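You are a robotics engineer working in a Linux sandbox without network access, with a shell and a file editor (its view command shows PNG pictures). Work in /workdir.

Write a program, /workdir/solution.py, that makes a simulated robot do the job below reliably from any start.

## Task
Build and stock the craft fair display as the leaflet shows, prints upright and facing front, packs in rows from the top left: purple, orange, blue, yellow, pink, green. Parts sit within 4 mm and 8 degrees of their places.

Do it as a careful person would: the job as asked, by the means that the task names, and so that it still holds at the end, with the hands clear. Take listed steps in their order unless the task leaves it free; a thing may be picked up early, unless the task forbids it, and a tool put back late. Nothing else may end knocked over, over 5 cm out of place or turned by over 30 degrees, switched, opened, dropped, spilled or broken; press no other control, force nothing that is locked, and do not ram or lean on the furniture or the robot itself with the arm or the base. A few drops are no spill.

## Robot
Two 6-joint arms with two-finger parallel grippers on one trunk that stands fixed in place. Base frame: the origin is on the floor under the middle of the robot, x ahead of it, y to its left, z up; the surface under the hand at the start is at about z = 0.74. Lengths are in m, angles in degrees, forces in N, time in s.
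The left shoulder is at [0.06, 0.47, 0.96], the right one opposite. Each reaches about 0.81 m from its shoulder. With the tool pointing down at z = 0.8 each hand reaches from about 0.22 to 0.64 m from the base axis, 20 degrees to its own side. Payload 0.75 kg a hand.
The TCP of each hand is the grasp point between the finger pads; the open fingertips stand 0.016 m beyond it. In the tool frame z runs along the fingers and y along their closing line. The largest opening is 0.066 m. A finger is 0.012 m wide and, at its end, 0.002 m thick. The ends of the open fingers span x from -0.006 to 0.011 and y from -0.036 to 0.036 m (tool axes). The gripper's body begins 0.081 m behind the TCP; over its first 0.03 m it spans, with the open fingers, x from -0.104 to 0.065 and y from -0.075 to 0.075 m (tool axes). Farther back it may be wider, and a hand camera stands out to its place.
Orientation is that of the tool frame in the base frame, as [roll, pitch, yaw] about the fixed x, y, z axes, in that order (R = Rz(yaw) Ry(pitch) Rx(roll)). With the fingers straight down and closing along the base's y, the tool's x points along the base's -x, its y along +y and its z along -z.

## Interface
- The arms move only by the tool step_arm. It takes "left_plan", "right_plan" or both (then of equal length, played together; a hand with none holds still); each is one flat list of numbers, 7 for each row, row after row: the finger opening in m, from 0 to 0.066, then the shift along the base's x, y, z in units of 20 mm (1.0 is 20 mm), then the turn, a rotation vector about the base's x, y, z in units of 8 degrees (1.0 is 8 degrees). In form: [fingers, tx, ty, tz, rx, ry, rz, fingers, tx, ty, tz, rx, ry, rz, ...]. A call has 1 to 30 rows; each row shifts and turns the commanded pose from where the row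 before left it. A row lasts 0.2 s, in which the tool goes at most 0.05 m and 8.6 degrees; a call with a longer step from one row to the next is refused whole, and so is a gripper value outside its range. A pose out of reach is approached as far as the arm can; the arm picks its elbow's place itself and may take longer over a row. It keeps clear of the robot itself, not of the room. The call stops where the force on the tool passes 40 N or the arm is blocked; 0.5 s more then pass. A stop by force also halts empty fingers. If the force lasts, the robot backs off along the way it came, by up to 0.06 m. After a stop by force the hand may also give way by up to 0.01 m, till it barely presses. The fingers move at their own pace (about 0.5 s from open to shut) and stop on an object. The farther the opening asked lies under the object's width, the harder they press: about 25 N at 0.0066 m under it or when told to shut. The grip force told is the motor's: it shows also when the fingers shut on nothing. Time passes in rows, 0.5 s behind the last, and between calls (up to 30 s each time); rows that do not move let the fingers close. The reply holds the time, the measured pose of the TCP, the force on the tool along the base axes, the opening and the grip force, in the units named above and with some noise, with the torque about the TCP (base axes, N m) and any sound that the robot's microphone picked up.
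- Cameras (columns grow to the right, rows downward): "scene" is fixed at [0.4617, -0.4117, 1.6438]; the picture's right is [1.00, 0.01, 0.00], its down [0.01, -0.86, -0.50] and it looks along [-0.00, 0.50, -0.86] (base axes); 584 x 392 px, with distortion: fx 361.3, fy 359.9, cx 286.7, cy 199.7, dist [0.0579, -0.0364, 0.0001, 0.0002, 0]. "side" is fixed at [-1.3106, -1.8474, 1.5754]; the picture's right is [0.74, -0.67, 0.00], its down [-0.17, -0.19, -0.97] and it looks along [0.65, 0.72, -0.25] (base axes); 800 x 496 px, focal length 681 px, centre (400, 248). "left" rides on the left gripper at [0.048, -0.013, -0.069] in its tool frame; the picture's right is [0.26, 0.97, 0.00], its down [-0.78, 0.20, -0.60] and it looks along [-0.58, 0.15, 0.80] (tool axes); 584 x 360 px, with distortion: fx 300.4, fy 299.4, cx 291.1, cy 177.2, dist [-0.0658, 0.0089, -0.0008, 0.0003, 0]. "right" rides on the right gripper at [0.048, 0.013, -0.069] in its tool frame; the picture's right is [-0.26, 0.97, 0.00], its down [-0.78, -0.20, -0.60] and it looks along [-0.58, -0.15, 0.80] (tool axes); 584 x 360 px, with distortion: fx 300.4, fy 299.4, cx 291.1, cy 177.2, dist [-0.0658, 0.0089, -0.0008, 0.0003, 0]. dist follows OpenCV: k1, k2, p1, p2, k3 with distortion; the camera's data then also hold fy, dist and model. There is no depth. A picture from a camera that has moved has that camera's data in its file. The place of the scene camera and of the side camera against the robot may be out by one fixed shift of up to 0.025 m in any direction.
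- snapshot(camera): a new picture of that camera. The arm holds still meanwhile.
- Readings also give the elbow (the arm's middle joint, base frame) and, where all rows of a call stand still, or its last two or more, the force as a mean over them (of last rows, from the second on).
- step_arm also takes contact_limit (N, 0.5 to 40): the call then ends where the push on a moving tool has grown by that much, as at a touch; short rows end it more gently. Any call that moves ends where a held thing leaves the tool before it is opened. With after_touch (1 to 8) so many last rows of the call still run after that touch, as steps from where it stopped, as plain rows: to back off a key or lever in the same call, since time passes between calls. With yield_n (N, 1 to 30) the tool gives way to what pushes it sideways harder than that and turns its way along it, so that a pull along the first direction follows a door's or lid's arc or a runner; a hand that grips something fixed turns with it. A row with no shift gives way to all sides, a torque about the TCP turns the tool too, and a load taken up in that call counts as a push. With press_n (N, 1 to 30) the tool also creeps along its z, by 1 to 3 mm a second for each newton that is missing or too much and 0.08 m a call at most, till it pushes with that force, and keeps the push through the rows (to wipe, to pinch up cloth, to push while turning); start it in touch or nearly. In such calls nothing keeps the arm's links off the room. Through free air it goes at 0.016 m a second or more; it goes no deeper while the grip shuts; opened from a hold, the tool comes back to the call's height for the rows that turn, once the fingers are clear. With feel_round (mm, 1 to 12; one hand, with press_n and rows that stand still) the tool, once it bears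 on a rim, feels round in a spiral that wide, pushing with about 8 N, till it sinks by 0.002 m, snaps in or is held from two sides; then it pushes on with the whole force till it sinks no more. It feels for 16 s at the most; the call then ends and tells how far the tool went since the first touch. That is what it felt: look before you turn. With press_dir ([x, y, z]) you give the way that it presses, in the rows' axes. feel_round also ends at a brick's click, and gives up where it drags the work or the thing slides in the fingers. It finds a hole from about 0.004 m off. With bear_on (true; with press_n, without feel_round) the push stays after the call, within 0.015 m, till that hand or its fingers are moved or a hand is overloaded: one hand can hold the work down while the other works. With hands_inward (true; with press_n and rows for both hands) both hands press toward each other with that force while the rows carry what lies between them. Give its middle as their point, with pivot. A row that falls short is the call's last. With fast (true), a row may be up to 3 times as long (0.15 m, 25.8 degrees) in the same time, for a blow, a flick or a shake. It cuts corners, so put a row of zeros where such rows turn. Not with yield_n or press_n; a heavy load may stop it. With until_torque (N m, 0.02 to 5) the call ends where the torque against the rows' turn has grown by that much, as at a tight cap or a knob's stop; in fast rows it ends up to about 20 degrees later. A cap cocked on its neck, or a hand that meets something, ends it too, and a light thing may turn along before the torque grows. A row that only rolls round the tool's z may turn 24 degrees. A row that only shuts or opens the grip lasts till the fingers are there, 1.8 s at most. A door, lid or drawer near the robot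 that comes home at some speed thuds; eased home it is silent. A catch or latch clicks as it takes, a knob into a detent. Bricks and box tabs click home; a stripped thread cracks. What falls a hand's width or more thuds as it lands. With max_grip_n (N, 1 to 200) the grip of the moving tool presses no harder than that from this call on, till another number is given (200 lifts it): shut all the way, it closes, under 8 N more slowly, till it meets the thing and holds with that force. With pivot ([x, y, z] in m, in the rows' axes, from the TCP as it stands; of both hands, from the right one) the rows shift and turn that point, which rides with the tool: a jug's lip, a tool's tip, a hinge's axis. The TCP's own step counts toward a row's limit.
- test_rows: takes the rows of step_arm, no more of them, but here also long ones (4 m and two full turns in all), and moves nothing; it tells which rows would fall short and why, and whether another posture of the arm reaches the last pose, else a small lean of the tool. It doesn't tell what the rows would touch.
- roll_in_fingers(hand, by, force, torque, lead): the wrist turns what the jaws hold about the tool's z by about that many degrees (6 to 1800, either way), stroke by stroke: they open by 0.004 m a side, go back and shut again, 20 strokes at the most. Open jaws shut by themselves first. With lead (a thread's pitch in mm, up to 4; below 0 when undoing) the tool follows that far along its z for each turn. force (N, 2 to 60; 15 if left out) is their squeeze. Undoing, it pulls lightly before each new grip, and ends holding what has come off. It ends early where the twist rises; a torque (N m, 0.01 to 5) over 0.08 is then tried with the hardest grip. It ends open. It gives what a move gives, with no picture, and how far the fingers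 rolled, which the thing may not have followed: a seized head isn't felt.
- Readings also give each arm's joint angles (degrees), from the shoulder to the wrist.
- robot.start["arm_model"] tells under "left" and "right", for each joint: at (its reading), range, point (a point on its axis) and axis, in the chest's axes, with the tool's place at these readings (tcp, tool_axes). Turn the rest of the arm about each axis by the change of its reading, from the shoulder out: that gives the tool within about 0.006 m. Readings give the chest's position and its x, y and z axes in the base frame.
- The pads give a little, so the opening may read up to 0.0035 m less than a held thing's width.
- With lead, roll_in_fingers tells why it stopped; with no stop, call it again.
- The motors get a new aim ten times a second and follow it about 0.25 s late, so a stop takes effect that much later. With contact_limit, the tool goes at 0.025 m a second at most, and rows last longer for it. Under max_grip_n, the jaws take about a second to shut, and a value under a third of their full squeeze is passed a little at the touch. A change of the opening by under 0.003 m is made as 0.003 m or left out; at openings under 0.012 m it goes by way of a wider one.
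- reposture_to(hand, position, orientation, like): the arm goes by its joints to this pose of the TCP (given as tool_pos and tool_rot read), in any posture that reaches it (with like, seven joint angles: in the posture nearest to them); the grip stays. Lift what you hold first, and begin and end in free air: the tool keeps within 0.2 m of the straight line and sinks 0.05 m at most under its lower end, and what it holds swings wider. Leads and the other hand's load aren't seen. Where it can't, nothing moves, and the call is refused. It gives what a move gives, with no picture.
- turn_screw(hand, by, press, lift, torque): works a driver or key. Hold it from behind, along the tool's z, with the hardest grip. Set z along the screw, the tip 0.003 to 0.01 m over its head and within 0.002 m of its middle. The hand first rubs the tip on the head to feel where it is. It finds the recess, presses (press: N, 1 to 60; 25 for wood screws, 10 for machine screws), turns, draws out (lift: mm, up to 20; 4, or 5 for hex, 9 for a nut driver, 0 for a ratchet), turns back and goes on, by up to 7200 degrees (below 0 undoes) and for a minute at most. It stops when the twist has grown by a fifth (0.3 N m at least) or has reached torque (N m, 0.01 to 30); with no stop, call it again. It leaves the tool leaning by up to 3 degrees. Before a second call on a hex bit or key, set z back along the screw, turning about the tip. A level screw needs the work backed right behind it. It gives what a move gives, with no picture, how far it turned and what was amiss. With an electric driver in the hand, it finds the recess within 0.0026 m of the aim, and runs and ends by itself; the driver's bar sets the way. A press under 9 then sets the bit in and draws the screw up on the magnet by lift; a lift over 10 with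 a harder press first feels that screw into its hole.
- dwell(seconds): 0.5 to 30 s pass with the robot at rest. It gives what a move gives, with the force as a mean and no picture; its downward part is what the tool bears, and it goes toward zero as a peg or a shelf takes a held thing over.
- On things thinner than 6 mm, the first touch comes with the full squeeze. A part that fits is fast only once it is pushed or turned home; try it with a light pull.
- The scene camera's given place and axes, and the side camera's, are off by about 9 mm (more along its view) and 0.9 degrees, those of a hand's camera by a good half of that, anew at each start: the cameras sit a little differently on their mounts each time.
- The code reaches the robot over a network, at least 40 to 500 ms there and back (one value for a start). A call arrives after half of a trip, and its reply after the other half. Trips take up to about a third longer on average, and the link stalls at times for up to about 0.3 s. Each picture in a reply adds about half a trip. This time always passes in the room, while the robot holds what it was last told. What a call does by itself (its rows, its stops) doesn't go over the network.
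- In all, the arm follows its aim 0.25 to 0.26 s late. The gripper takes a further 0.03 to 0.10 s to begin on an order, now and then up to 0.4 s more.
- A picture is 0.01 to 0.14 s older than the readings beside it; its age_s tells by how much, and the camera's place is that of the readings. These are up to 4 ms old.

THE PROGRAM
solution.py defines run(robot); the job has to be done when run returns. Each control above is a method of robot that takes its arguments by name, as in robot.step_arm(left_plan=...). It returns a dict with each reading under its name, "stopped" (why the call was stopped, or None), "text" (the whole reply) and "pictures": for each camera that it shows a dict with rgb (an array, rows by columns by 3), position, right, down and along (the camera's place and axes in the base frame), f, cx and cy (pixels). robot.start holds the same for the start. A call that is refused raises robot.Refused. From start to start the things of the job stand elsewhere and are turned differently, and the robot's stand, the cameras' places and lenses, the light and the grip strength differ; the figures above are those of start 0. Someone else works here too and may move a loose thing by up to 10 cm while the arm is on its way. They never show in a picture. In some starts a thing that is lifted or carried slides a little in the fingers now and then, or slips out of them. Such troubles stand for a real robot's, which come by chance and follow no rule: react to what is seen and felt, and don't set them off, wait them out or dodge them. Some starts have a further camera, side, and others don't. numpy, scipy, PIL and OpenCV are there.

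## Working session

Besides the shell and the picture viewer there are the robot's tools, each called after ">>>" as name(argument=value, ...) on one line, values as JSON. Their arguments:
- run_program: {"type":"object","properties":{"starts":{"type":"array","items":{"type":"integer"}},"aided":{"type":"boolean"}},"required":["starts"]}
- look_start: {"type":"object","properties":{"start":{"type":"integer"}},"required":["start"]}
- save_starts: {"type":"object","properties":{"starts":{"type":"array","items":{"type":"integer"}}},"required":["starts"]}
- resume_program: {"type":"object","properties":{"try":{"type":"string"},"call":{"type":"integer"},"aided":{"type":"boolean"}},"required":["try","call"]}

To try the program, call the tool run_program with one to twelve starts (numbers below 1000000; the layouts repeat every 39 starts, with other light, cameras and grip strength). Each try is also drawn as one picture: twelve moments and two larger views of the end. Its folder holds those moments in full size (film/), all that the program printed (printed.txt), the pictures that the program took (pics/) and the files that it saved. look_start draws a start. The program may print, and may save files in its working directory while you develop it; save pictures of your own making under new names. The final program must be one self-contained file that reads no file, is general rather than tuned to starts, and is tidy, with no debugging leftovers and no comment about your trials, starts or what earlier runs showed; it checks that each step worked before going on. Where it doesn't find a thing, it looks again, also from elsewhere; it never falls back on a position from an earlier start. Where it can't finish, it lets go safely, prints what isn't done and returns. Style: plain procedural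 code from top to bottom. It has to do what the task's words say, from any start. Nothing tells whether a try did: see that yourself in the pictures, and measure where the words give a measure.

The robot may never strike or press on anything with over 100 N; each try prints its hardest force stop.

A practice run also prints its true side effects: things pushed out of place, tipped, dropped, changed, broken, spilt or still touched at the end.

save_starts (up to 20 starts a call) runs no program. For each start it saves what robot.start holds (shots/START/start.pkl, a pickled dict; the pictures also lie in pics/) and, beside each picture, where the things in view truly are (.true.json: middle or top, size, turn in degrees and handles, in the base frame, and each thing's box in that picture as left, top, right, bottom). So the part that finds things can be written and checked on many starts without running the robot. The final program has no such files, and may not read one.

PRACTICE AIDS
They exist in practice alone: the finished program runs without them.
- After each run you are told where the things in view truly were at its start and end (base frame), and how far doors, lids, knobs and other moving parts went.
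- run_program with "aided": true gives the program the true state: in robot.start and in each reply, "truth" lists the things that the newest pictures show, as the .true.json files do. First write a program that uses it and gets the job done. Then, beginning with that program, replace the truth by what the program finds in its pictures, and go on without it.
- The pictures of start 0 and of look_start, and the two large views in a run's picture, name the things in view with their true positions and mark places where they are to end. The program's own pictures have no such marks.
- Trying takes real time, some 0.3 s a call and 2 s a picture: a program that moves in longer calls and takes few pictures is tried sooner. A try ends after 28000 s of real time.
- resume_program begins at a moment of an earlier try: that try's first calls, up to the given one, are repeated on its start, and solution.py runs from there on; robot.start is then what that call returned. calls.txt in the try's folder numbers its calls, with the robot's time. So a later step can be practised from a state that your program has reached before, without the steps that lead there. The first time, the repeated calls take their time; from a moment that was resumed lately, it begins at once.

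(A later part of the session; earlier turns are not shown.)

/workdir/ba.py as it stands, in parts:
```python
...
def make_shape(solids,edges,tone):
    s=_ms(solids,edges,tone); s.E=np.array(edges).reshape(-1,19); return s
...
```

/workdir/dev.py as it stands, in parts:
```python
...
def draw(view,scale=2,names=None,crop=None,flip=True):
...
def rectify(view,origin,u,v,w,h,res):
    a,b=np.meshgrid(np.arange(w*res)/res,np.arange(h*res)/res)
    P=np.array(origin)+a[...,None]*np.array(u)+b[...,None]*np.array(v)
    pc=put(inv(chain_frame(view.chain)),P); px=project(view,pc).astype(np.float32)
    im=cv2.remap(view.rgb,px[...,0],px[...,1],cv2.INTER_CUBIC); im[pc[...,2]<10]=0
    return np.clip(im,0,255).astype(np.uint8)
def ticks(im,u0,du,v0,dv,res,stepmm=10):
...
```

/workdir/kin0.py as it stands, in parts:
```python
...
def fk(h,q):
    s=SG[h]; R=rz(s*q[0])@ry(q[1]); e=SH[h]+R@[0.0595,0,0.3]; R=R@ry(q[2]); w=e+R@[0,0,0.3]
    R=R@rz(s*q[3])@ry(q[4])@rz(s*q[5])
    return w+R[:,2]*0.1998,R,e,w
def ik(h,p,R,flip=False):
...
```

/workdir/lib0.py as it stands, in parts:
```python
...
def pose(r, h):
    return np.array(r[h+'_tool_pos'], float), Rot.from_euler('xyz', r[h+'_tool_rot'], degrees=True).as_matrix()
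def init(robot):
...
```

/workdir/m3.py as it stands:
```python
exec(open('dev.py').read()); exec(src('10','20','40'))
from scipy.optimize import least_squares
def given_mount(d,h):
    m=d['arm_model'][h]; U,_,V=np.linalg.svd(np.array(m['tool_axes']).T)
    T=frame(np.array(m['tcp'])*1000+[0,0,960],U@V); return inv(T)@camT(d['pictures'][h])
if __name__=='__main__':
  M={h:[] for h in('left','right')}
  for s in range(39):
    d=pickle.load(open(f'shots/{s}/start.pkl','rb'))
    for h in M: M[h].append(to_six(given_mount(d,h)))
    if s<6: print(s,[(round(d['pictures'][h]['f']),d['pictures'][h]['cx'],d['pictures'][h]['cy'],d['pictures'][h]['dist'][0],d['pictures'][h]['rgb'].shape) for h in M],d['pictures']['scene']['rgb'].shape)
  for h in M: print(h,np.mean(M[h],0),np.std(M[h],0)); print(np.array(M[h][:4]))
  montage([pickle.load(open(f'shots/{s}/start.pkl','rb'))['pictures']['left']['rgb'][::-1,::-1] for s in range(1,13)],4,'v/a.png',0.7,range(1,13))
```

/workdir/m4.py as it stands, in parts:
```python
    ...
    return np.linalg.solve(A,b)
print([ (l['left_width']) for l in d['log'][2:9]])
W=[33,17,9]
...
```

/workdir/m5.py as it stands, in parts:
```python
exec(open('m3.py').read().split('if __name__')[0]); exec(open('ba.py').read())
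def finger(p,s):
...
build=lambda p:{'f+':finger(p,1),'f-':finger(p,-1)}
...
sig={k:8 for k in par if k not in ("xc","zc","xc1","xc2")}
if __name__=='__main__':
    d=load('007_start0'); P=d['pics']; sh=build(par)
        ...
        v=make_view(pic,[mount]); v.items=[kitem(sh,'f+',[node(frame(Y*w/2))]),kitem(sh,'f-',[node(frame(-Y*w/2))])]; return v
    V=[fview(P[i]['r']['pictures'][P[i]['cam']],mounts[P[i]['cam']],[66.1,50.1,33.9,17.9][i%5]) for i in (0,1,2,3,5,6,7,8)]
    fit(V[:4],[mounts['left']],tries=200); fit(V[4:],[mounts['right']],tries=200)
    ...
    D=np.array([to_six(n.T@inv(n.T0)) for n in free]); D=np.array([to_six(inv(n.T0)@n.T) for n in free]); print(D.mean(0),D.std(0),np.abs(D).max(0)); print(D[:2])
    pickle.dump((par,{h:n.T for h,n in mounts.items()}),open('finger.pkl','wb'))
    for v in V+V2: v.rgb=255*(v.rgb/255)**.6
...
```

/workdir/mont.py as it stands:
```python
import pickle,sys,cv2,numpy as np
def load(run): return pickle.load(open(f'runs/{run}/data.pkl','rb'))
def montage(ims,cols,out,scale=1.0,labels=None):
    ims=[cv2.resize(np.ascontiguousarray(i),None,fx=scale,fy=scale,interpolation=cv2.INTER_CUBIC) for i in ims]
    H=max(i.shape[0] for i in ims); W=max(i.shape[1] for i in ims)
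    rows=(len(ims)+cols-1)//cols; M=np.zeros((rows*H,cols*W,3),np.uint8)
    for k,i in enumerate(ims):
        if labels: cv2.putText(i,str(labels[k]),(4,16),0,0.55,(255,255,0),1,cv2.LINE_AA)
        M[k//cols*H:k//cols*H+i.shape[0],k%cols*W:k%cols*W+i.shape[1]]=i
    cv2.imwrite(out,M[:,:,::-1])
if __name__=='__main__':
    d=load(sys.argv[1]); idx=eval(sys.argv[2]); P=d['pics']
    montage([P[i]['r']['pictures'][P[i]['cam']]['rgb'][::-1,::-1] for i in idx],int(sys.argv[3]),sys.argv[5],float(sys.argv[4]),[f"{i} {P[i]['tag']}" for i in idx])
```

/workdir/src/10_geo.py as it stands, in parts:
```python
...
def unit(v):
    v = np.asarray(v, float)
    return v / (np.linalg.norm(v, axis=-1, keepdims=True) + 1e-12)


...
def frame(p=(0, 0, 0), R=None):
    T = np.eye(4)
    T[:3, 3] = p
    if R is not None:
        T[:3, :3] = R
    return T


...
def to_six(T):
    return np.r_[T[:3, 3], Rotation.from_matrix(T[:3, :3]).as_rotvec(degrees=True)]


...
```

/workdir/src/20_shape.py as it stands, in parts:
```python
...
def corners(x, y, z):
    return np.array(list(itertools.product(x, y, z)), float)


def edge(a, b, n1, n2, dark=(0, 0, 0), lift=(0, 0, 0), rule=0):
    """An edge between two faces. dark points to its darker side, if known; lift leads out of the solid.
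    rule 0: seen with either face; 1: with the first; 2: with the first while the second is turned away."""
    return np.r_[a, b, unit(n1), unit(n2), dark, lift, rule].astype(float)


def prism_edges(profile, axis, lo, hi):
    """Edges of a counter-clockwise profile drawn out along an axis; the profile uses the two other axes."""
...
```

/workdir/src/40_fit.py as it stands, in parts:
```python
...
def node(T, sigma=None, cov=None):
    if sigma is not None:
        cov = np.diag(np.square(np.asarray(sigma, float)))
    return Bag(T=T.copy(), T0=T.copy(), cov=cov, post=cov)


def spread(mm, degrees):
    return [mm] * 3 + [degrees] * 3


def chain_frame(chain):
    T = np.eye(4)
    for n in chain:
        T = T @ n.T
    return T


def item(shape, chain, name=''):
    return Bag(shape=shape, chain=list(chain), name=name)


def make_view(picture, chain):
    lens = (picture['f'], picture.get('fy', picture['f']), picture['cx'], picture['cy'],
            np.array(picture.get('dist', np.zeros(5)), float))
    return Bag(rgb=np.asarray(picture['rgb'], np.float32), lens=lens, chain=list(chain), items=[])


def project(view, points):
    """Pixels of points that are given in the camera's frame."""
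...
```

```bash
cd /workdir && cat > a1.py <<'E'
exec(open('lib0.py').read()); exec(open('kin0.py').read())
np.set_printoptions(precision=2,suppress=True,linewidth=220)
L=pickle.load(open('runs/009_start3/data.pkl','rb'))['log']
for i,e in enumerate(L):
    q=ik(e['h'],*e['pose']); p=fk(e['h'],e['qc'])[0]
    if i>=87 and (i<104 and i%2==0 or i>=104 and i<120 or 120<=i<158 and i%3==0 or i>=158): print(i,e['h'][0],e['n'],e['qc'][0].round(1),e['q']-e['qc'],q-e['qc'],(e['pose'][0]-p)*1000)
E
python a1.py
```

```text
88 r 5 30.0 [ 0.2 -0.5  0.1 -1.3  0.4  0.7] [ 0.15 -0.48 -0.01 -1.27  0.39  0.66] [ 0.51 -2.31  4.67]
90 r 1 30.2 [ 0.2 -0.3 -0.1 -1.1  0.8  1. ] [ 0.25 -0.32 -0.1  -1.07  0.77  0.98] [-0.6  -1.86  3.3 ]
92 r 1 30.4 [ 0.3 -0.2 -0.2 -1.3  0.9  1.2] [ 0.31 -0.15 -0.26 -1.39  1.03  1.25] [-0.18 -2.28  3.  ]
94 r 1 30.6 [ 0.3 -0.2  0.1 -1.   0.8  1.1] [ 0.36 -0.21  0.14 -1.05  0.72  1.17] [-1.84 -1.48  1.08]
96 r 1 30.8 [ 0.3 -0.1  0.  -1.2  1.1  1.1] [ 0.29 -0.05 -0.1  -1.2   1.08  1.18] [-1.17 -2.56  1.04]
98 r 1 31.0 [ 0.4 -0.3 -0.2 -1.4  0.9  1.3] [ 0.4  -0.27 -0.23 -1.42  0.87  1.3 ] [-0.08 -1.31  3.97]
100 r 1 31.2 [ 0.3  0.  -0.3 -1.   1.1  0.9] [ 0.35 -0.05 -0.31 -1.09  1.05  1.06] [-0.57 -1.24  2.28]
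102 r 1 31.4 [ 0.2 -0.2 -0.2 -1.2  0.8  1. ] [ 0.27 -0.17 -0.27 -1.18  0.84  1.05] [ 0.26 -1.65  3.27]
104 r 1 31.3 [ 0.4  0.   0.  -1.   1.   0.9] [ 0.46  0.03 -0.04 -1.11  1.07  1.02] [-2.16 -1.35  0.03]
105 r 1 31.1 [ 0.6  0.2  0.2 -0.8  1.2  1. ] [ 0.57  0.21  0.22 -0.86  1.18  1.02] [-4.38 -1.03 -3.17]
106 r 1 30.9 [ 0.5  0.4  0.4 -0.7  1.2  1. ] [ 0.56  0.44  0.39 -0.77  1.17  1.12] [-5.28 -1.29 -6.09]
107 r 1 30.7 [ 0.7  0.6  0.5 -1.2  1.   1.1] [ 0.7   0.64  0.44 -1.21  0.97  1.13] [-4.76 -0.82 -7.54]
108 r 1 30.5 [ 0.6  0.8  0.4 -1.1  1.1  1. ] [ 0.65  0.84  0.37 -1.11  1.11  1.11] [-4.81 -1.13 -9.  ]
109 r 1 30.3 [ 0.5  1.   0.2 -1.   1.1  1. ] [ 0.56  1.01  0.24 -1.07  1.01  1.19] [-3.74 -1.02 -9.6 ]
110 r 1 30.1 [ 0.5  1.2  0.4 -0.9  1.1  1.1] [ 0.47  1.21  0.36 -0.89  1.01  1.05] [ -4.24  -1.59 -12.11]
111 r 1 29.9 [ 0.4  1.2  0.5 -0.7  1.1  0.6] [ 0.43  1.17  0.43 -0.8   1.11  0.67] [ -4.73  -2.03 -12.45]
112 r 1 29.7 [ 0.4  1.2  0.4 -0.8  0.8  0.7] [ 0.41  1.14  0.45 -0.86  0.74  0.8 ] [ -3.68  -1.45 -12.01]
113 r 1 29.5 [ 0.4  1.2  0.5 -0.6  1.   0.8] [ 0.42  1.1   0.56 -0.68  0.93  0.86] [ -4.81  -1.65 -12.79]
114 r 1 29.3 [ 0.6  1.4  0.1 -1.   1.3  1. ] [ 0.59  1.36  0.05 -0.95  1.22  0.94] [ -3.42  -0.23 -11.9 ]
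115 r 1 29.1 [ 0.6  1.5  0.2 -0.8  1.2  1.1] [ 0.57  1.52  0.16 -0.91  1.27  1.13] [ -3.9   -0.58 -14.03]
116 r 1 28.9 [ 0.4  1.4  0.2 -0.6  0.8  0.6] [ 0.45  1.34  0.24 -0.74  0.69  0.73] [ -2.65  -0.02 -12.68]
117 r 1 28.7 [ 0.6  1.5  0.3 -1.1  0.9  1. ] [ 0.65  1.46  0.29 -1.17  0.87  1.05] [ -3.17   0.27 -13.85]
118 r 1 28.5 [ 0.8  1.5  0.2 -1.   1.1  1.2] [ 0.81  1.55  0.16 -0.98  1.06  1.22] [ -3.77   1.78 -14.25]
119 r 1 28.3 [ 0.6  1.4  0.2 -0.8  1.2  1. ] [ 0.66  1.46  0.17 -0.83  1.17  1.13] [ -3.74   0.71 -13.86]
120 r 1 28.1 [ 0.7  1.4  0.4 -1.1  1.1  1.3] [ 0.72  1.38  0.44 -1.2   1.03  1.4 ] [ -4.08   0.26 -14.5 ]
123 r 1 27.5 [ 0.7  1.4  0.4 -1.1  1.1  0.9] [ 0.68  1.41  0.39 -1.18  1.05  1.02] [ -3.53   0.34 -14.73]
126 r 1 26.9 [ 0.6  1.3  0.4 -0.9  1.   1. ] [ 0.55  1.22  0.49 -0.94  0.85  1.1 ] [ -3.22   0.2  -13.94]
129 r 1 26.3 [ 0.6  1.5  0.1 -0.9  1.3  1.2] [ 0.6   1.5   0.06 -0.88  1.33  1.16] [ -2.43   0.84 -14.32]
132 r 1 26.1 [ 0.4  1.   0.2 -0.8  0.5  0.6] [ 0.41  1.01  0.22 -0.78  0.45  0.62] [ -0.97   0.99 -10.15]
135 r 1 26.7 [ 0.3  0.4 -0.2 -1.4  0.8  1.3] [ 0.32  0.35 -0.21 -1.42  0.75  1.4 ] [ 0.25 -1.31 -1.31]
138 r 1 27.3 [ 0.3 -0.  -0.5 -1.5  0.6  1.1] [ 0.36  0.05 -0.45 -1.55  0.59  1.21] [ 1.34 -0.63  3.25]
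141 r 1 27.9 [-0.   0.1 -0.6 -1.   0.6  0.5] [-0.01  0.13 -0.59 -1.1   0.56  0.65] [ 2.61 -2.27  3.15]
144 r 1 28.5 [ 0.2 -0.  -0.4 -1.3  0.9  1. ] [ 0.23 -0.   -0.45 -1.3   0.88  1.15] [ 0.83 -1.82  3.05]
147 r 1 29.1 [ 0.4 -0.1 -0.2 -1.4  0.8  1.1] [ 0.39 -0.17 -0.24 -1.42  0.84  1.14] [-0.2  -1.28  3.27]
150 r 1 29.7 [ 0.2 -0.2 -0.2 -0.9  0.8  0.8] [ 0.2  -0.25 -0.21 -0.86  0.74  0.8 ] [-0.28 -1.45  3.29]
153 r 1 30.3 [ 0.4 -0.2 -0.3 -1.4  0.8  1.3] [ 0.35 -0.21 -0.24 -1.43  0.69  1.36] [ 0.46 -1.22  3.7 ]
156 r 1 30.9 [ 0.4 -0.3 -0.1 -1.4  0.7  1.2] [ 0.44 -0.39 -0.06 -1.43  0.51  1.22] [-0.08 -0.69  4.21]
158 r 1 31.3 [ 0.2 -0.4  0.  -1.1  0.6  0.9] [ 0.29 -0.47  0.01 -1.15  0.54  1.11] [-0.36 -1.45  4.13]
159 r 1 31.5 [ 0.1 -0.3 -0.2 -1.3  0.5  0.9] [ 0.18 -0.33 -0.16 -1.38  0.49  0.98] [ 1.29 -2.15  4.3 ]
160 r 4 25.5 [ 0.6  1.3 -0.3 -0.6  2.   0.6] [ 0.57  1.27 -0.24 -0.53  1.9   0.64] [ -2.8    0.65 -11.76]
161 r 1 25.5 [ 0.6  1.3 -0.4 -0.6  2.   0.4] [ 0.54  1.23 -0.4  -0.58  1.88  0.45] [ -2.1    0.55 -10.26]
162 r 4 31.5 [ 0.4 -0.7 -0.3 -1.1  1.   0.7] [ 0.39 -0.81 -0.17 -1.1   0.85  0.78] [-0.61 -0.85  7.6 ]
163 r 1 31.5 [ 0.4 -0.6 -0.3 -0.9  1.2  0.7] [ 0.44 -0.56 -0.27 -0.94  1.11  0.83] [-1.31 -0.55  5.8 ]
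164 r 8 25.5 [ 0.5  1.4  0.4 -1.   1.   1.2] [ 0.52  1.43  0.42 -1.05  1.02  1.32] [ -2.2    0.15 -15.86]
165 r 1 25.5 [ 0.5  1.4  0.4 -1.   1.   1.2] [ 0.51  1.34  0.4  -0.97  0.97  1.22] [ -2.2    0.25 -14.96]
166 r 8 31.5 [ 0.5 -0.2 -0.3 -1.5  0.7  1.4] [ 0.52 -0.21 -0.33 -1.59  0.74  1.51] [ 0.59 -0.25  4.3 ]
167 r 1 31.5 [ 0.5 -0.2 -0.3 -1.5  0.8  1.5] [ 0.52 -0.18 -0.23 -1.54  0.69  1.5 ] [ 0.19 -0.35  3.5 ]
168 r 24 25.5 [ 0.6  1.5  0.3 -0.8  1.   1. ] [ 0.58  1.49  0.28 -0.7   0.91  0.93] [ -2.     1.75 -15.56]
169 r 1 25.5 [ 0.6  1.4  0.2 -0.8  1.   1. ] [ 0.62  1.44  0.25 -0.84  0.96  1.13] [ -2.     1.75 -14.86]
170 r 24 31.5 [ 0.4 -0.1 -0.5 -1.2  1.   1. ] [ 0.36 -0.09 -0.6  -1.25  1.05  1.08] [ 0.99 -0.75  4.4 ]
171 r 1 31.5 [ 0.4 -0.1 -0.5 -1.2  1.   1. ] [ 0.38 -0.11 -0.5  -1.28  0.98  1.15] [ 0.69 -0.75  4.  ]
172 r 25 0.0 [ 0.7  1.   0.  -0.6  0.3  0.8] [ 0.68  1.   -0.07 -0.58  0.28  0.87] [ 1.1   1.6  -4.97]
```

```bash
cd /workdir
python mont.py 007_start0 '10,11,12,13,14,15' 3 1 v/a.png; cat e4.py | tail -30
```

```text
def run(robot):
    init(robot)
    goq('right',np.array([0,-30,100,0,90,0.]))
    q=view('left',(0.49,0.13,0.762),0.13,-30,70,0.765)
    goq('left',q-[0,20,0,0,0,0]); goq('left',q)
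    for w in (0.066,0.05,0.034,0.018,0.0):
        goq('left',qof(S.r,'left'),w=w,still=5); snap('left','w%g'%w)
    goq('left',q-[0,25,0,0,0,0],w=0.066)
    goq('left',np.array([0,-30,100,0,90,0.]))
    q=view('right',(0.48,0.03,0.762),0.135,40,50,0.765)
    goq('right',q-[0,25,0,0,0,0]); goq('right',q)
    for w in (0.066,0.05,0.034,0.018,0.0):
        goq('right',qof(S.r,'right'),w=w,still=5); snap('right','w%g'%w)
    goq('right',q-[0,30,0,0,0,0],w=0.066)
    q=view('right',(0.42,0.08,1.08),0.26,70,5,0.95); print(q)
    goq('right',q)
    for yaw,w in ((-20,0.066),(-20,0.02),(70,0.066),(25,0.03),(-110,0.03),(-65,0.066)):
        goq('left',ik('left',(0.42,0.08,1.02),rz(yaw)@DOWN),w=w,still=5); snap('right','g%d'%yaw)
    save()
```

View /workdir/v/a.png

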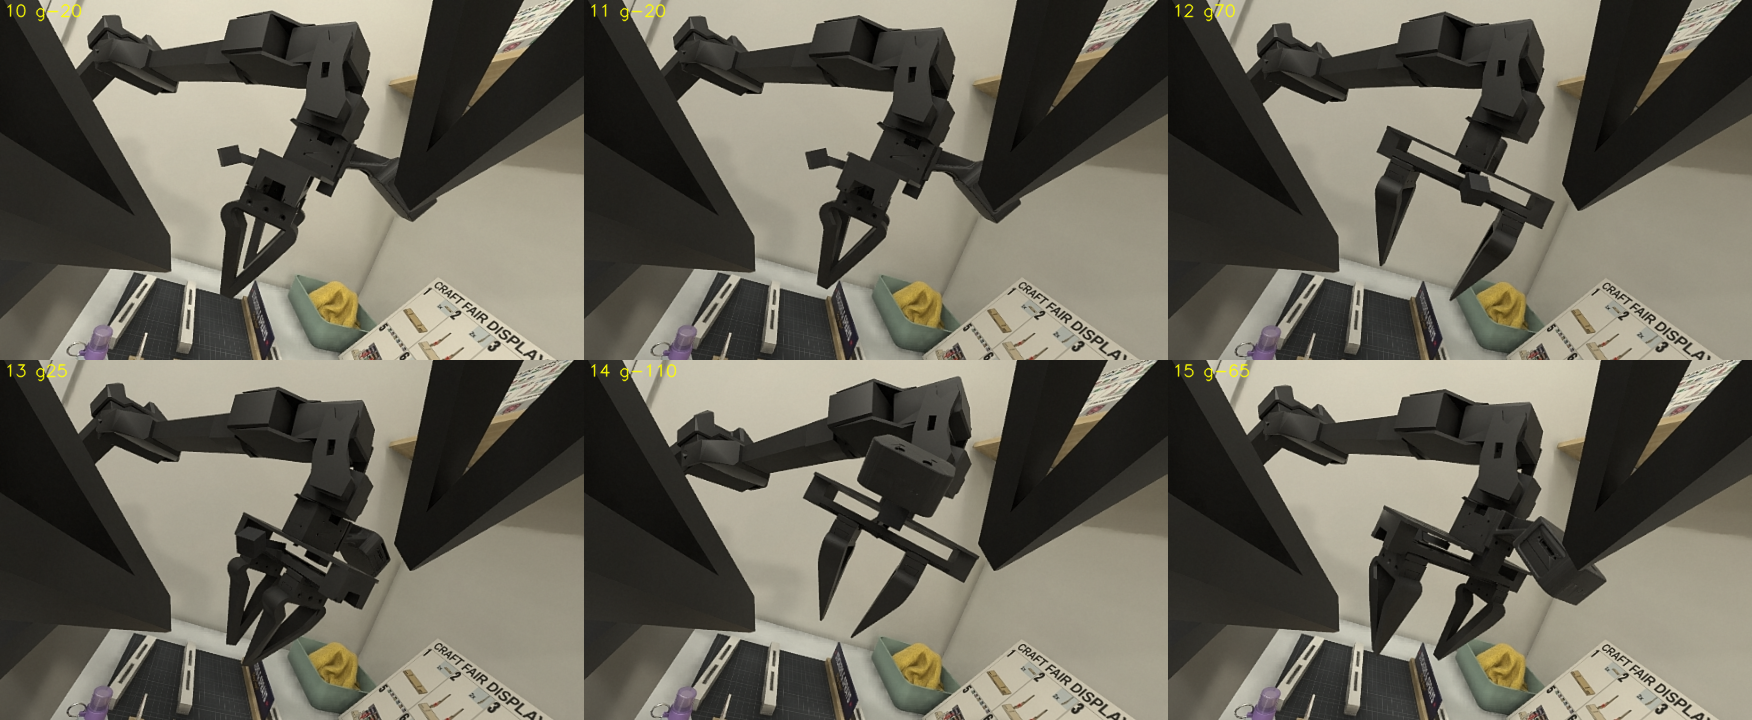

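```bash
cd /workdir && cat > g1.py <<'E'
exec(open('m5.py').read().rsplit('if __name__',1)[0])
fpar,MT=pickle.load(open('finger.pkl','rb')); FS=build(fpar); print({k:round(v,2) for k,v in fpar.items()})
d=load('007_start0'); P=d['pics']; L=[e for e in d['log'] if e['hand']=='left'][-6:]
def tool(r,h): return frame(np.array(r[h+'_tool_pos'])*1000,Rotation.from_euler('xyz',r[h+'_tool_rot'],degrees=True).as_matrix())
V=[]; cam=node(tool(L[0],'right')@MT['right'],spread(15,3)); hands=[]
for p,e in zip(P[10:],L):
    pic=p['r']['pictures']['right']; w=e['left_width']*1000
    n=node(tool(e,'left'),spread(.7,.3)); hands.append(n)
    if not V: off=node(np.eye(4),spread(3,3))
    v=make_view(pic,[cam]); v.items=[item(FS,[n,off,node(frame(Y*w/2))]) if 0 else None]
    v.items=[item(make_shape(FS[k].solids,[edge(*np.split(E[:12],4)) for E in FS[k].E]+prism_edges([(-26,-60),(27,-60),(27,-46),(-26,-46)],1,0,0)[:0],DARK),[n,off,node(frame(s*Y*w/2))],k) for k,s in(('f+',1),('f-',-1))]
    V.append(v)
if __name__=='__main__':
    ims=[]
    for v in V: v.rgb=255*(v.rgb/255)**.6
    m=fit(V,[cam,off],tries=600); print(m.found.mean(),to_six(inv(cam.T0)@cam.T),to_six(off.T))
    pickle.dump((cam.T,off.T),open('g1.pkl','wb'))
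    montage([draw(v,2,flip=False,crop=(150,0,500,330)) for v in V],3,'v/a.png',.85)
E
python g1.py
```

```text
{'xa': np.float64(-1.24), 'xb': np.float64(8.79), 'zt': np.float64(16.21), 'y0': np.float64(0.14), 't': np.float64(1.71), 'xa2': np.float64(-19.62), 'xb2': np.float64(18.96), 'xb3': np.float64(19.26), 'yi': np.float64(5.09), 'yo': np.float64(24.26), 'xc': 0.0, 'zc': -3.0, 'xc1': -9, 'xc2': 9}
0.8823529411764706 [-1.46  4.36 -6.52 -0.43 -1.1   0.67] [-1.13  0.1   0.86 -0.08  1.03  3.49]
```

View /workdir/v/a.png

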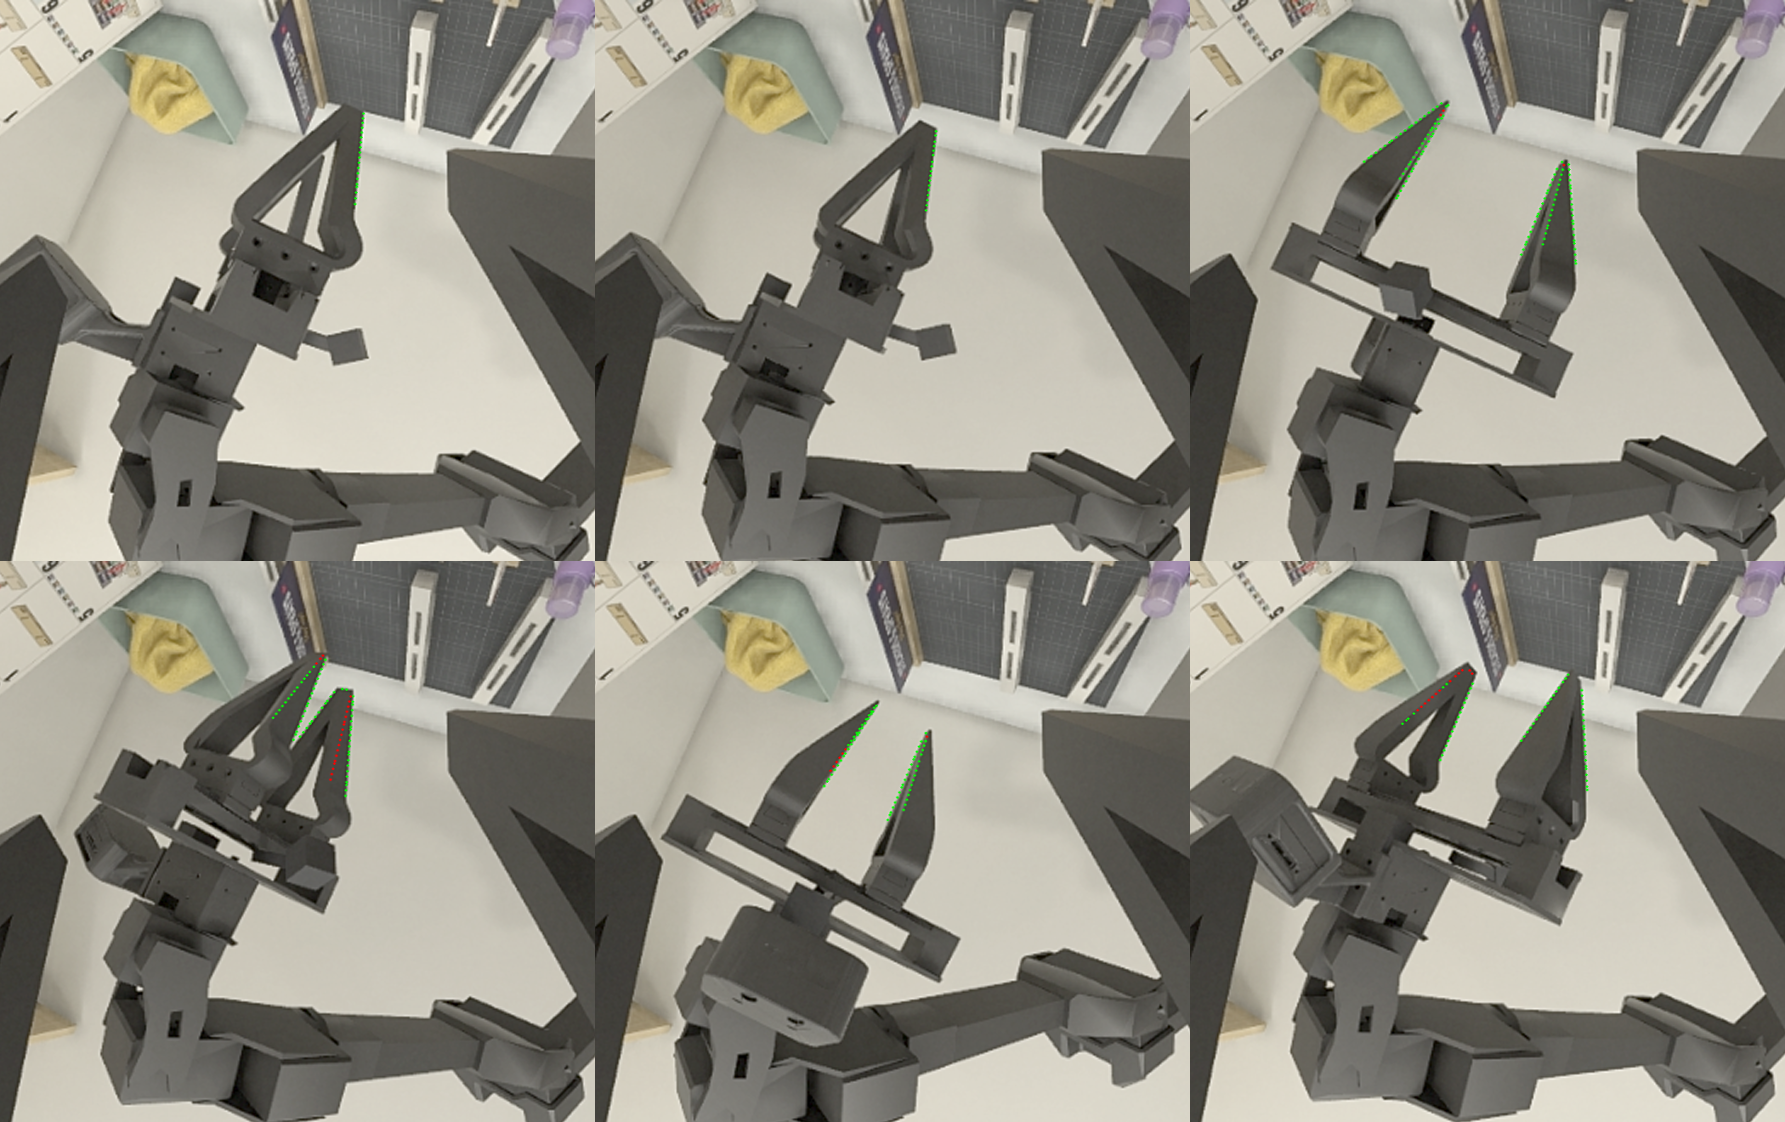

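```bash
cd /workdir && cat > g2.py <<'E'
exec(open('g1.py').read().rsplit("if __name__",1)[0])
cam.T,off.T=pickle.load(open('g1.pkl','rb'))
def fing(s,w):
    m=np.array([1,s,1.]); o=np.array([0,s*w/2,0])
    return [np.vstack([corners((-1.3,8.8),(0,1.8),(16.2,)),corners((-19.6,19.2),(5,24.3),(-36,)),corners((-25,23),(6,27),(-50,-57))])*m+o,corners((-19,18),(7,27),(-57,-81))*m+o]
def body(w):
    return fing(1,w)+fing(-1,w)+[corners((-19,20),(-75,75),(-81,-108)),corners((-22,20),(-17,17),(-105,-150)),corners((-42,20),(-12,12),(-100,-140)),
      corners((42,66),(-25,-2),(-68,-92)),corners((18,45),(-14,-4),(-84,-94)),
      np.array([(x,y,z) for y in(-32,32) for x,z in[(-104,-97),(-66,-113),(-76,-140),(-116,-122)]]),corners((-80,-30),(-18,18),(-115,-140)),corners((-40,24),(-27,27),(-140,-200))]
ims=[]
for v,n,e in zip(V,hands,L):
    im=cv2.resize((255*(v.rgb/255)**.6).astype(np.uint8),None,fx=2,fy=2,interpolation=cv2.INTER_CUBIC)
    for k,s in enumerate(body(e['left_width']*1000)):
        px=(project(v,put(inv(cam.T)@n.T@off.T,s))+.5)*2-.5
        cv2.polylines(im,[cv2.convexHull(px.astype(np.int32))],True,[(255,0,0),(0,255,0),(0,200,255),(255,255,0),(255,0,255)][k%5],1,cv2.LINE_AA)
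    ims.append(im[::-1,::-1][60:640,380:960])
montage(ims,3,'v/a.png',1)
E
python g2.py
```

```text
{'xa': np.float64(-1.24), 'xb': np.float64(8.79), 'zt': np.float64(16.21), 'y0': np.float64(0.14), 't': np.float64(1.71), 'xa2': np.float64(-19.62), 'xb2': np.float64(18.96), 'xb3': np.float64(19.26), 'yi': np.float64(5.09), 'yo': np.float64(24.26), 'xc': 0.0, 'zc': -3.0, 'xc1': -9, 'xc2': 9}
```

View /workdir/v/a.png

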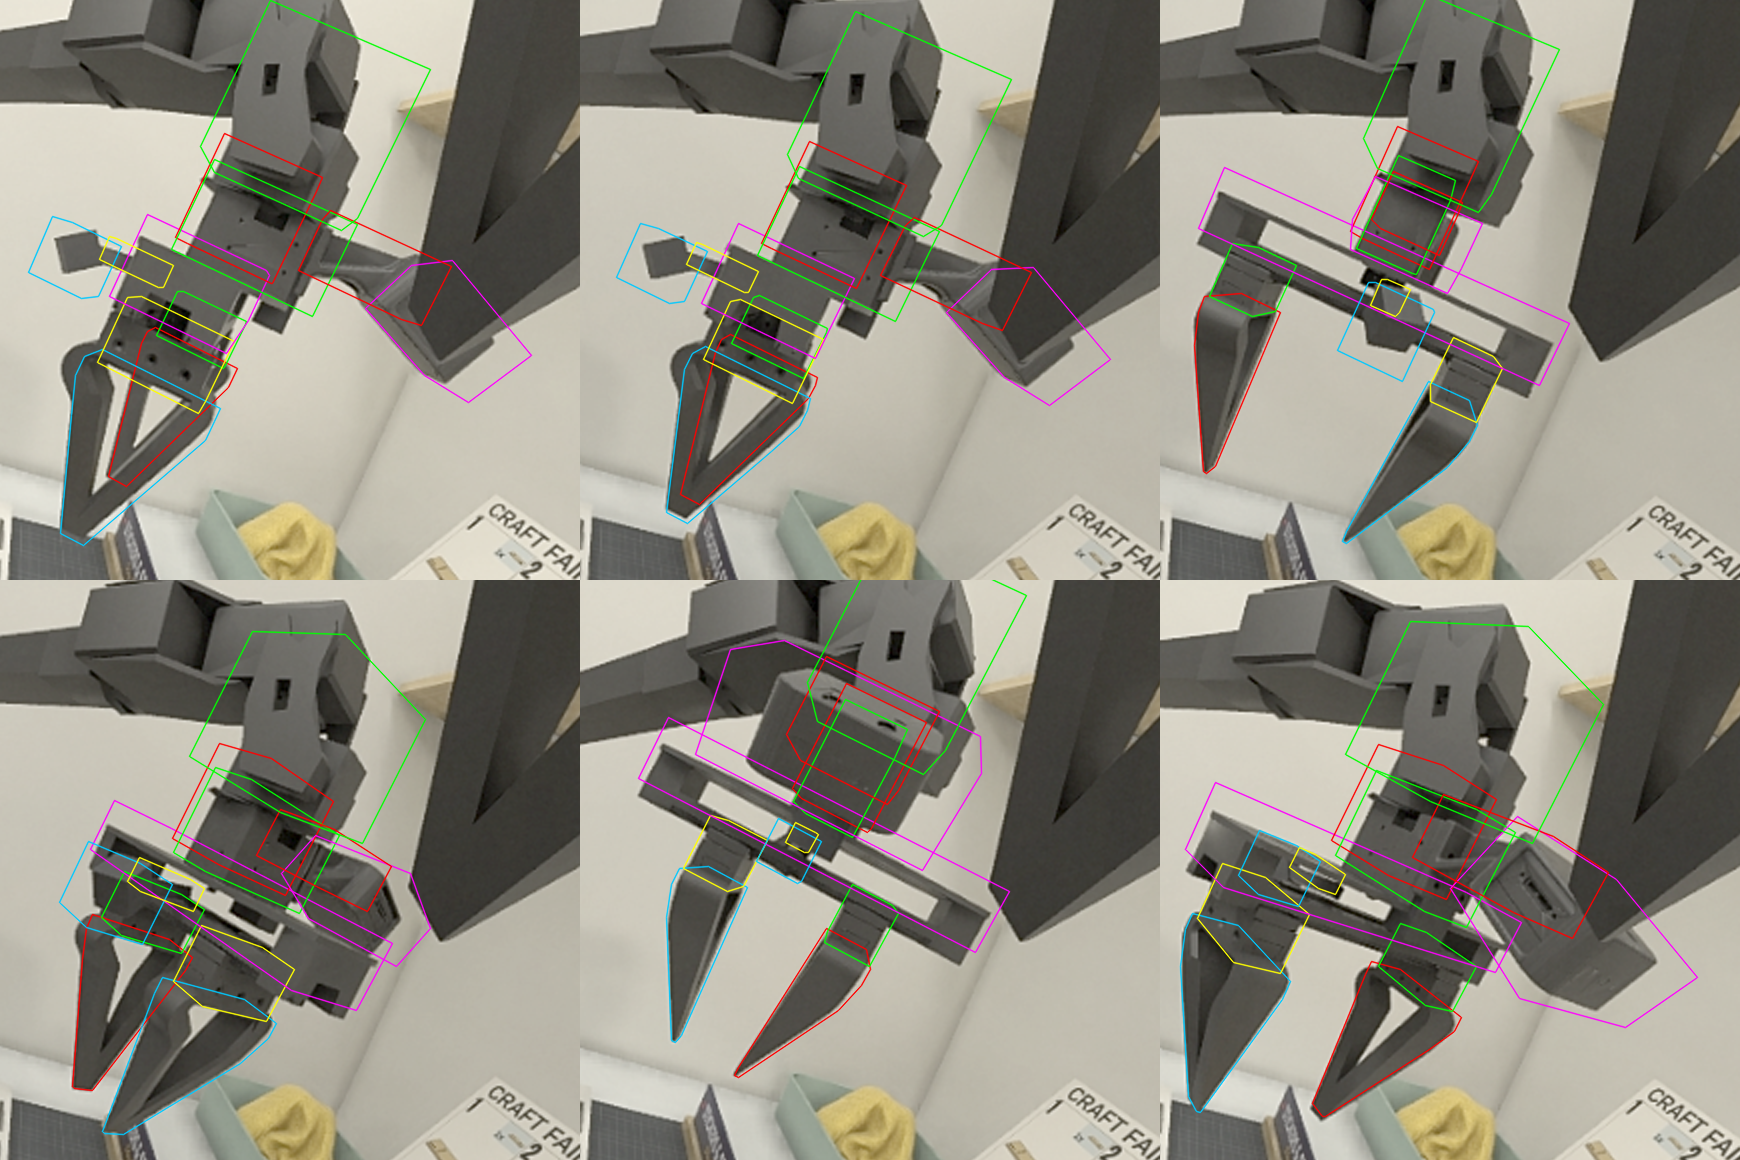

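```bash
cd /workdir
python mont.py 006_start0 '15,16,17,18,19,20' 3 1 v/a.png; cat > lay2.py <<'E'
import json,glob,numpy as np
for s in range(39):
    T={}
    for f in sorted(glob.glob(f'shots/{s}/pics/*.true.json')):
        d=json.load(open(f)); 
        if s==0 and 'scene' in f: print(str(d)[:500])
        for t in (d if isinstance(d,list) else d.get('things',d)):
            T[(t['name'],tuple(t.get('middle',t.get('top'))))]=t
    b=[np.array(k[1]) for k in T if k[0]=='display base'][0]*1000
    f=lambda k:'(%d,%d,%d %d°)'%(*(np.array(k[1])*1000-b+[0,0,7]),T[k].get('turn',0))
    print(s,b[:2].astype(int),'spray',*[f(k) for k in T if 'spray' in k[0]],'sh',*[f(k) for k in T if 'shelf' in k[0]])
E
python lay2.py
```

```text
Traceback (most recent call last):
  File "/workdir/lay2.py", line 8, in <module>
    T[(t['name'],tuple(t.get('middle',t.get('top'))))]=t
                 ~~~~~^^^^^^^^^^^^^^^^^^^^^^^^^^^^^^
TypeError: 'NoneType' object is not iterable
```

View /workdir/v/a.png

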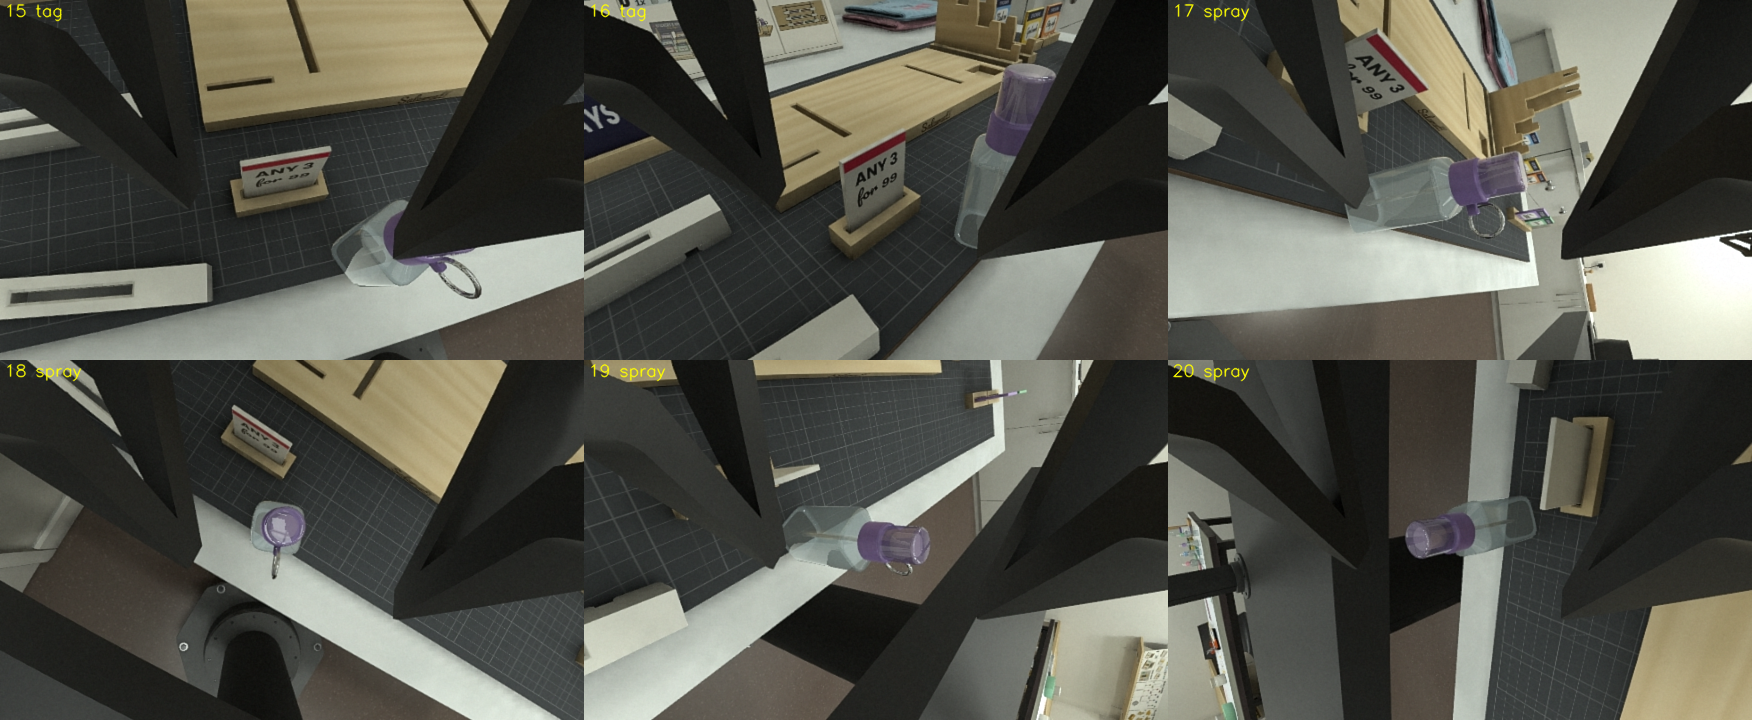

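```bash
cd /workdir && head -c 700 shots/0/pics/*scene*.true.json; echo; cat lay.py; cat > s1.py <<'E'
exec(open('m6.py').read().rsplit('if __name__',1)[0])
P=load('006_start0')['pics']; C,par=pickle.load(open('cams2.pkl','rb'))
V={i:make_view(P[i]['r']['pictures'][P[i]['cam']],[node(C[i]),node(MT[P[i]['cam']])]) for i in range(15,21)}
a=np.radians(-157); r=np.array([np.cos(a),np.sin(a),0]); s=np.cross(Z,r)
c=np.array([307-495,189-106,0.])-r*7.5
ims=[]
for i in (16,17,19,20):
    v=V[i]; v.rgb=255*(v.rgb/255)**.7; d=chain_frame(v.chain)[:3,3]-c; print(i,d,np.degrees(np.arctan2(d@s,d@r)))
    u=unit(np.cross(Z,d)) if i!=17 else r
    ims.append(ticks(rectify(v,c-40*u+115*Z,u,-Z,85,130,5),-40,1,115,-1,5))
v=V[18]; v.rgb=255*(v.rgb/255)**.7
ims.append(ticks(rectify(v,c-40*r+60*s+Z*50,r,-s,85,130,5),-40,1,60,-1,5))
montage(ims,5,'v/a.png',.9)
E
python s1.py
```

```text
{"time_s": 0.0, "things": [{"name": "stepped side", "centre": [0.511, -0.099, 0.831], "size": [0.006, 0.141, 0.161], "yaw": -90.0, "tilt": 0, "foot_top_z": [0.751, 0.912], "box": [289, 237, 356, 264]}, {"name": "stepped side", "centre": [0.511, -0.147, 0.831], "size": [0.006, 0.141, 0.161], "yaw": -90.0, "tilt": 0, "foot_top_z": [0.751, 0.912], "box": [289, 258, 358, 283]}, {"name": "slotted shelf", "centre": [0.332, 0.396, 0.759], "size": [0.22, 0.02, 0.022], "yaw": -97.0, "tilt": 0, "foot_top_z": [0.748, 0.77], "box": [248, 97, 262, 143]}, {"name": "slotted shelf", "centre": [0.435, 0.418, 0.759], "size": [0.22, 0.02, 0.022], "yaw": -90.0, "tilt": 0, "foot_top_z": [0.748, 0.77], "box": [28
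import json,pickle,glob,numpy as np
for s in range(39):
    d=pickle.load(open(f'shots/{s}/start.pkl','rb'))
    th={}
    for c in ['scene','left','right','side']:
        try: t=json.load(open(f'shots/{s}/pics/000_{c}.true.json'))['things']
        except: continue
        for x in t: th[(x['name'],tuple(x['centre']))]=x
    b=[x for x in th.values() if x['name']=='display base'][0]
    print('==',s,list(d['pictures']),'scene',d['pictures']['scene']['position'],d['pictures']['scene']['along'],d['pictures']['scene']['f'],'chest',d['chest position'], 'base',b['centre'],b['yaw'],b['size'])
    print('   ','; '.join(f"{x['name'].split()[0]} {np.round((np.array(x['centre'])-b['centre'])*1000).astype(int).tolist()} {x['yaw']:.0f}"+(f" t{x['tilt']}" if x['tilt'] else '') for x in sorted(th.values(),key=lambda x:x['name'].split()[-1]) if x is not b))
16 [-47.29 132.66 145.  ] -93.38090520783595
17 [-53.94 142.03 125.8 ] -92.20216861442589
19 [ 69.44 128.89 177.07] -141.31504004173283
20 [120.29  45.   204.37] 177.50949665803952
```

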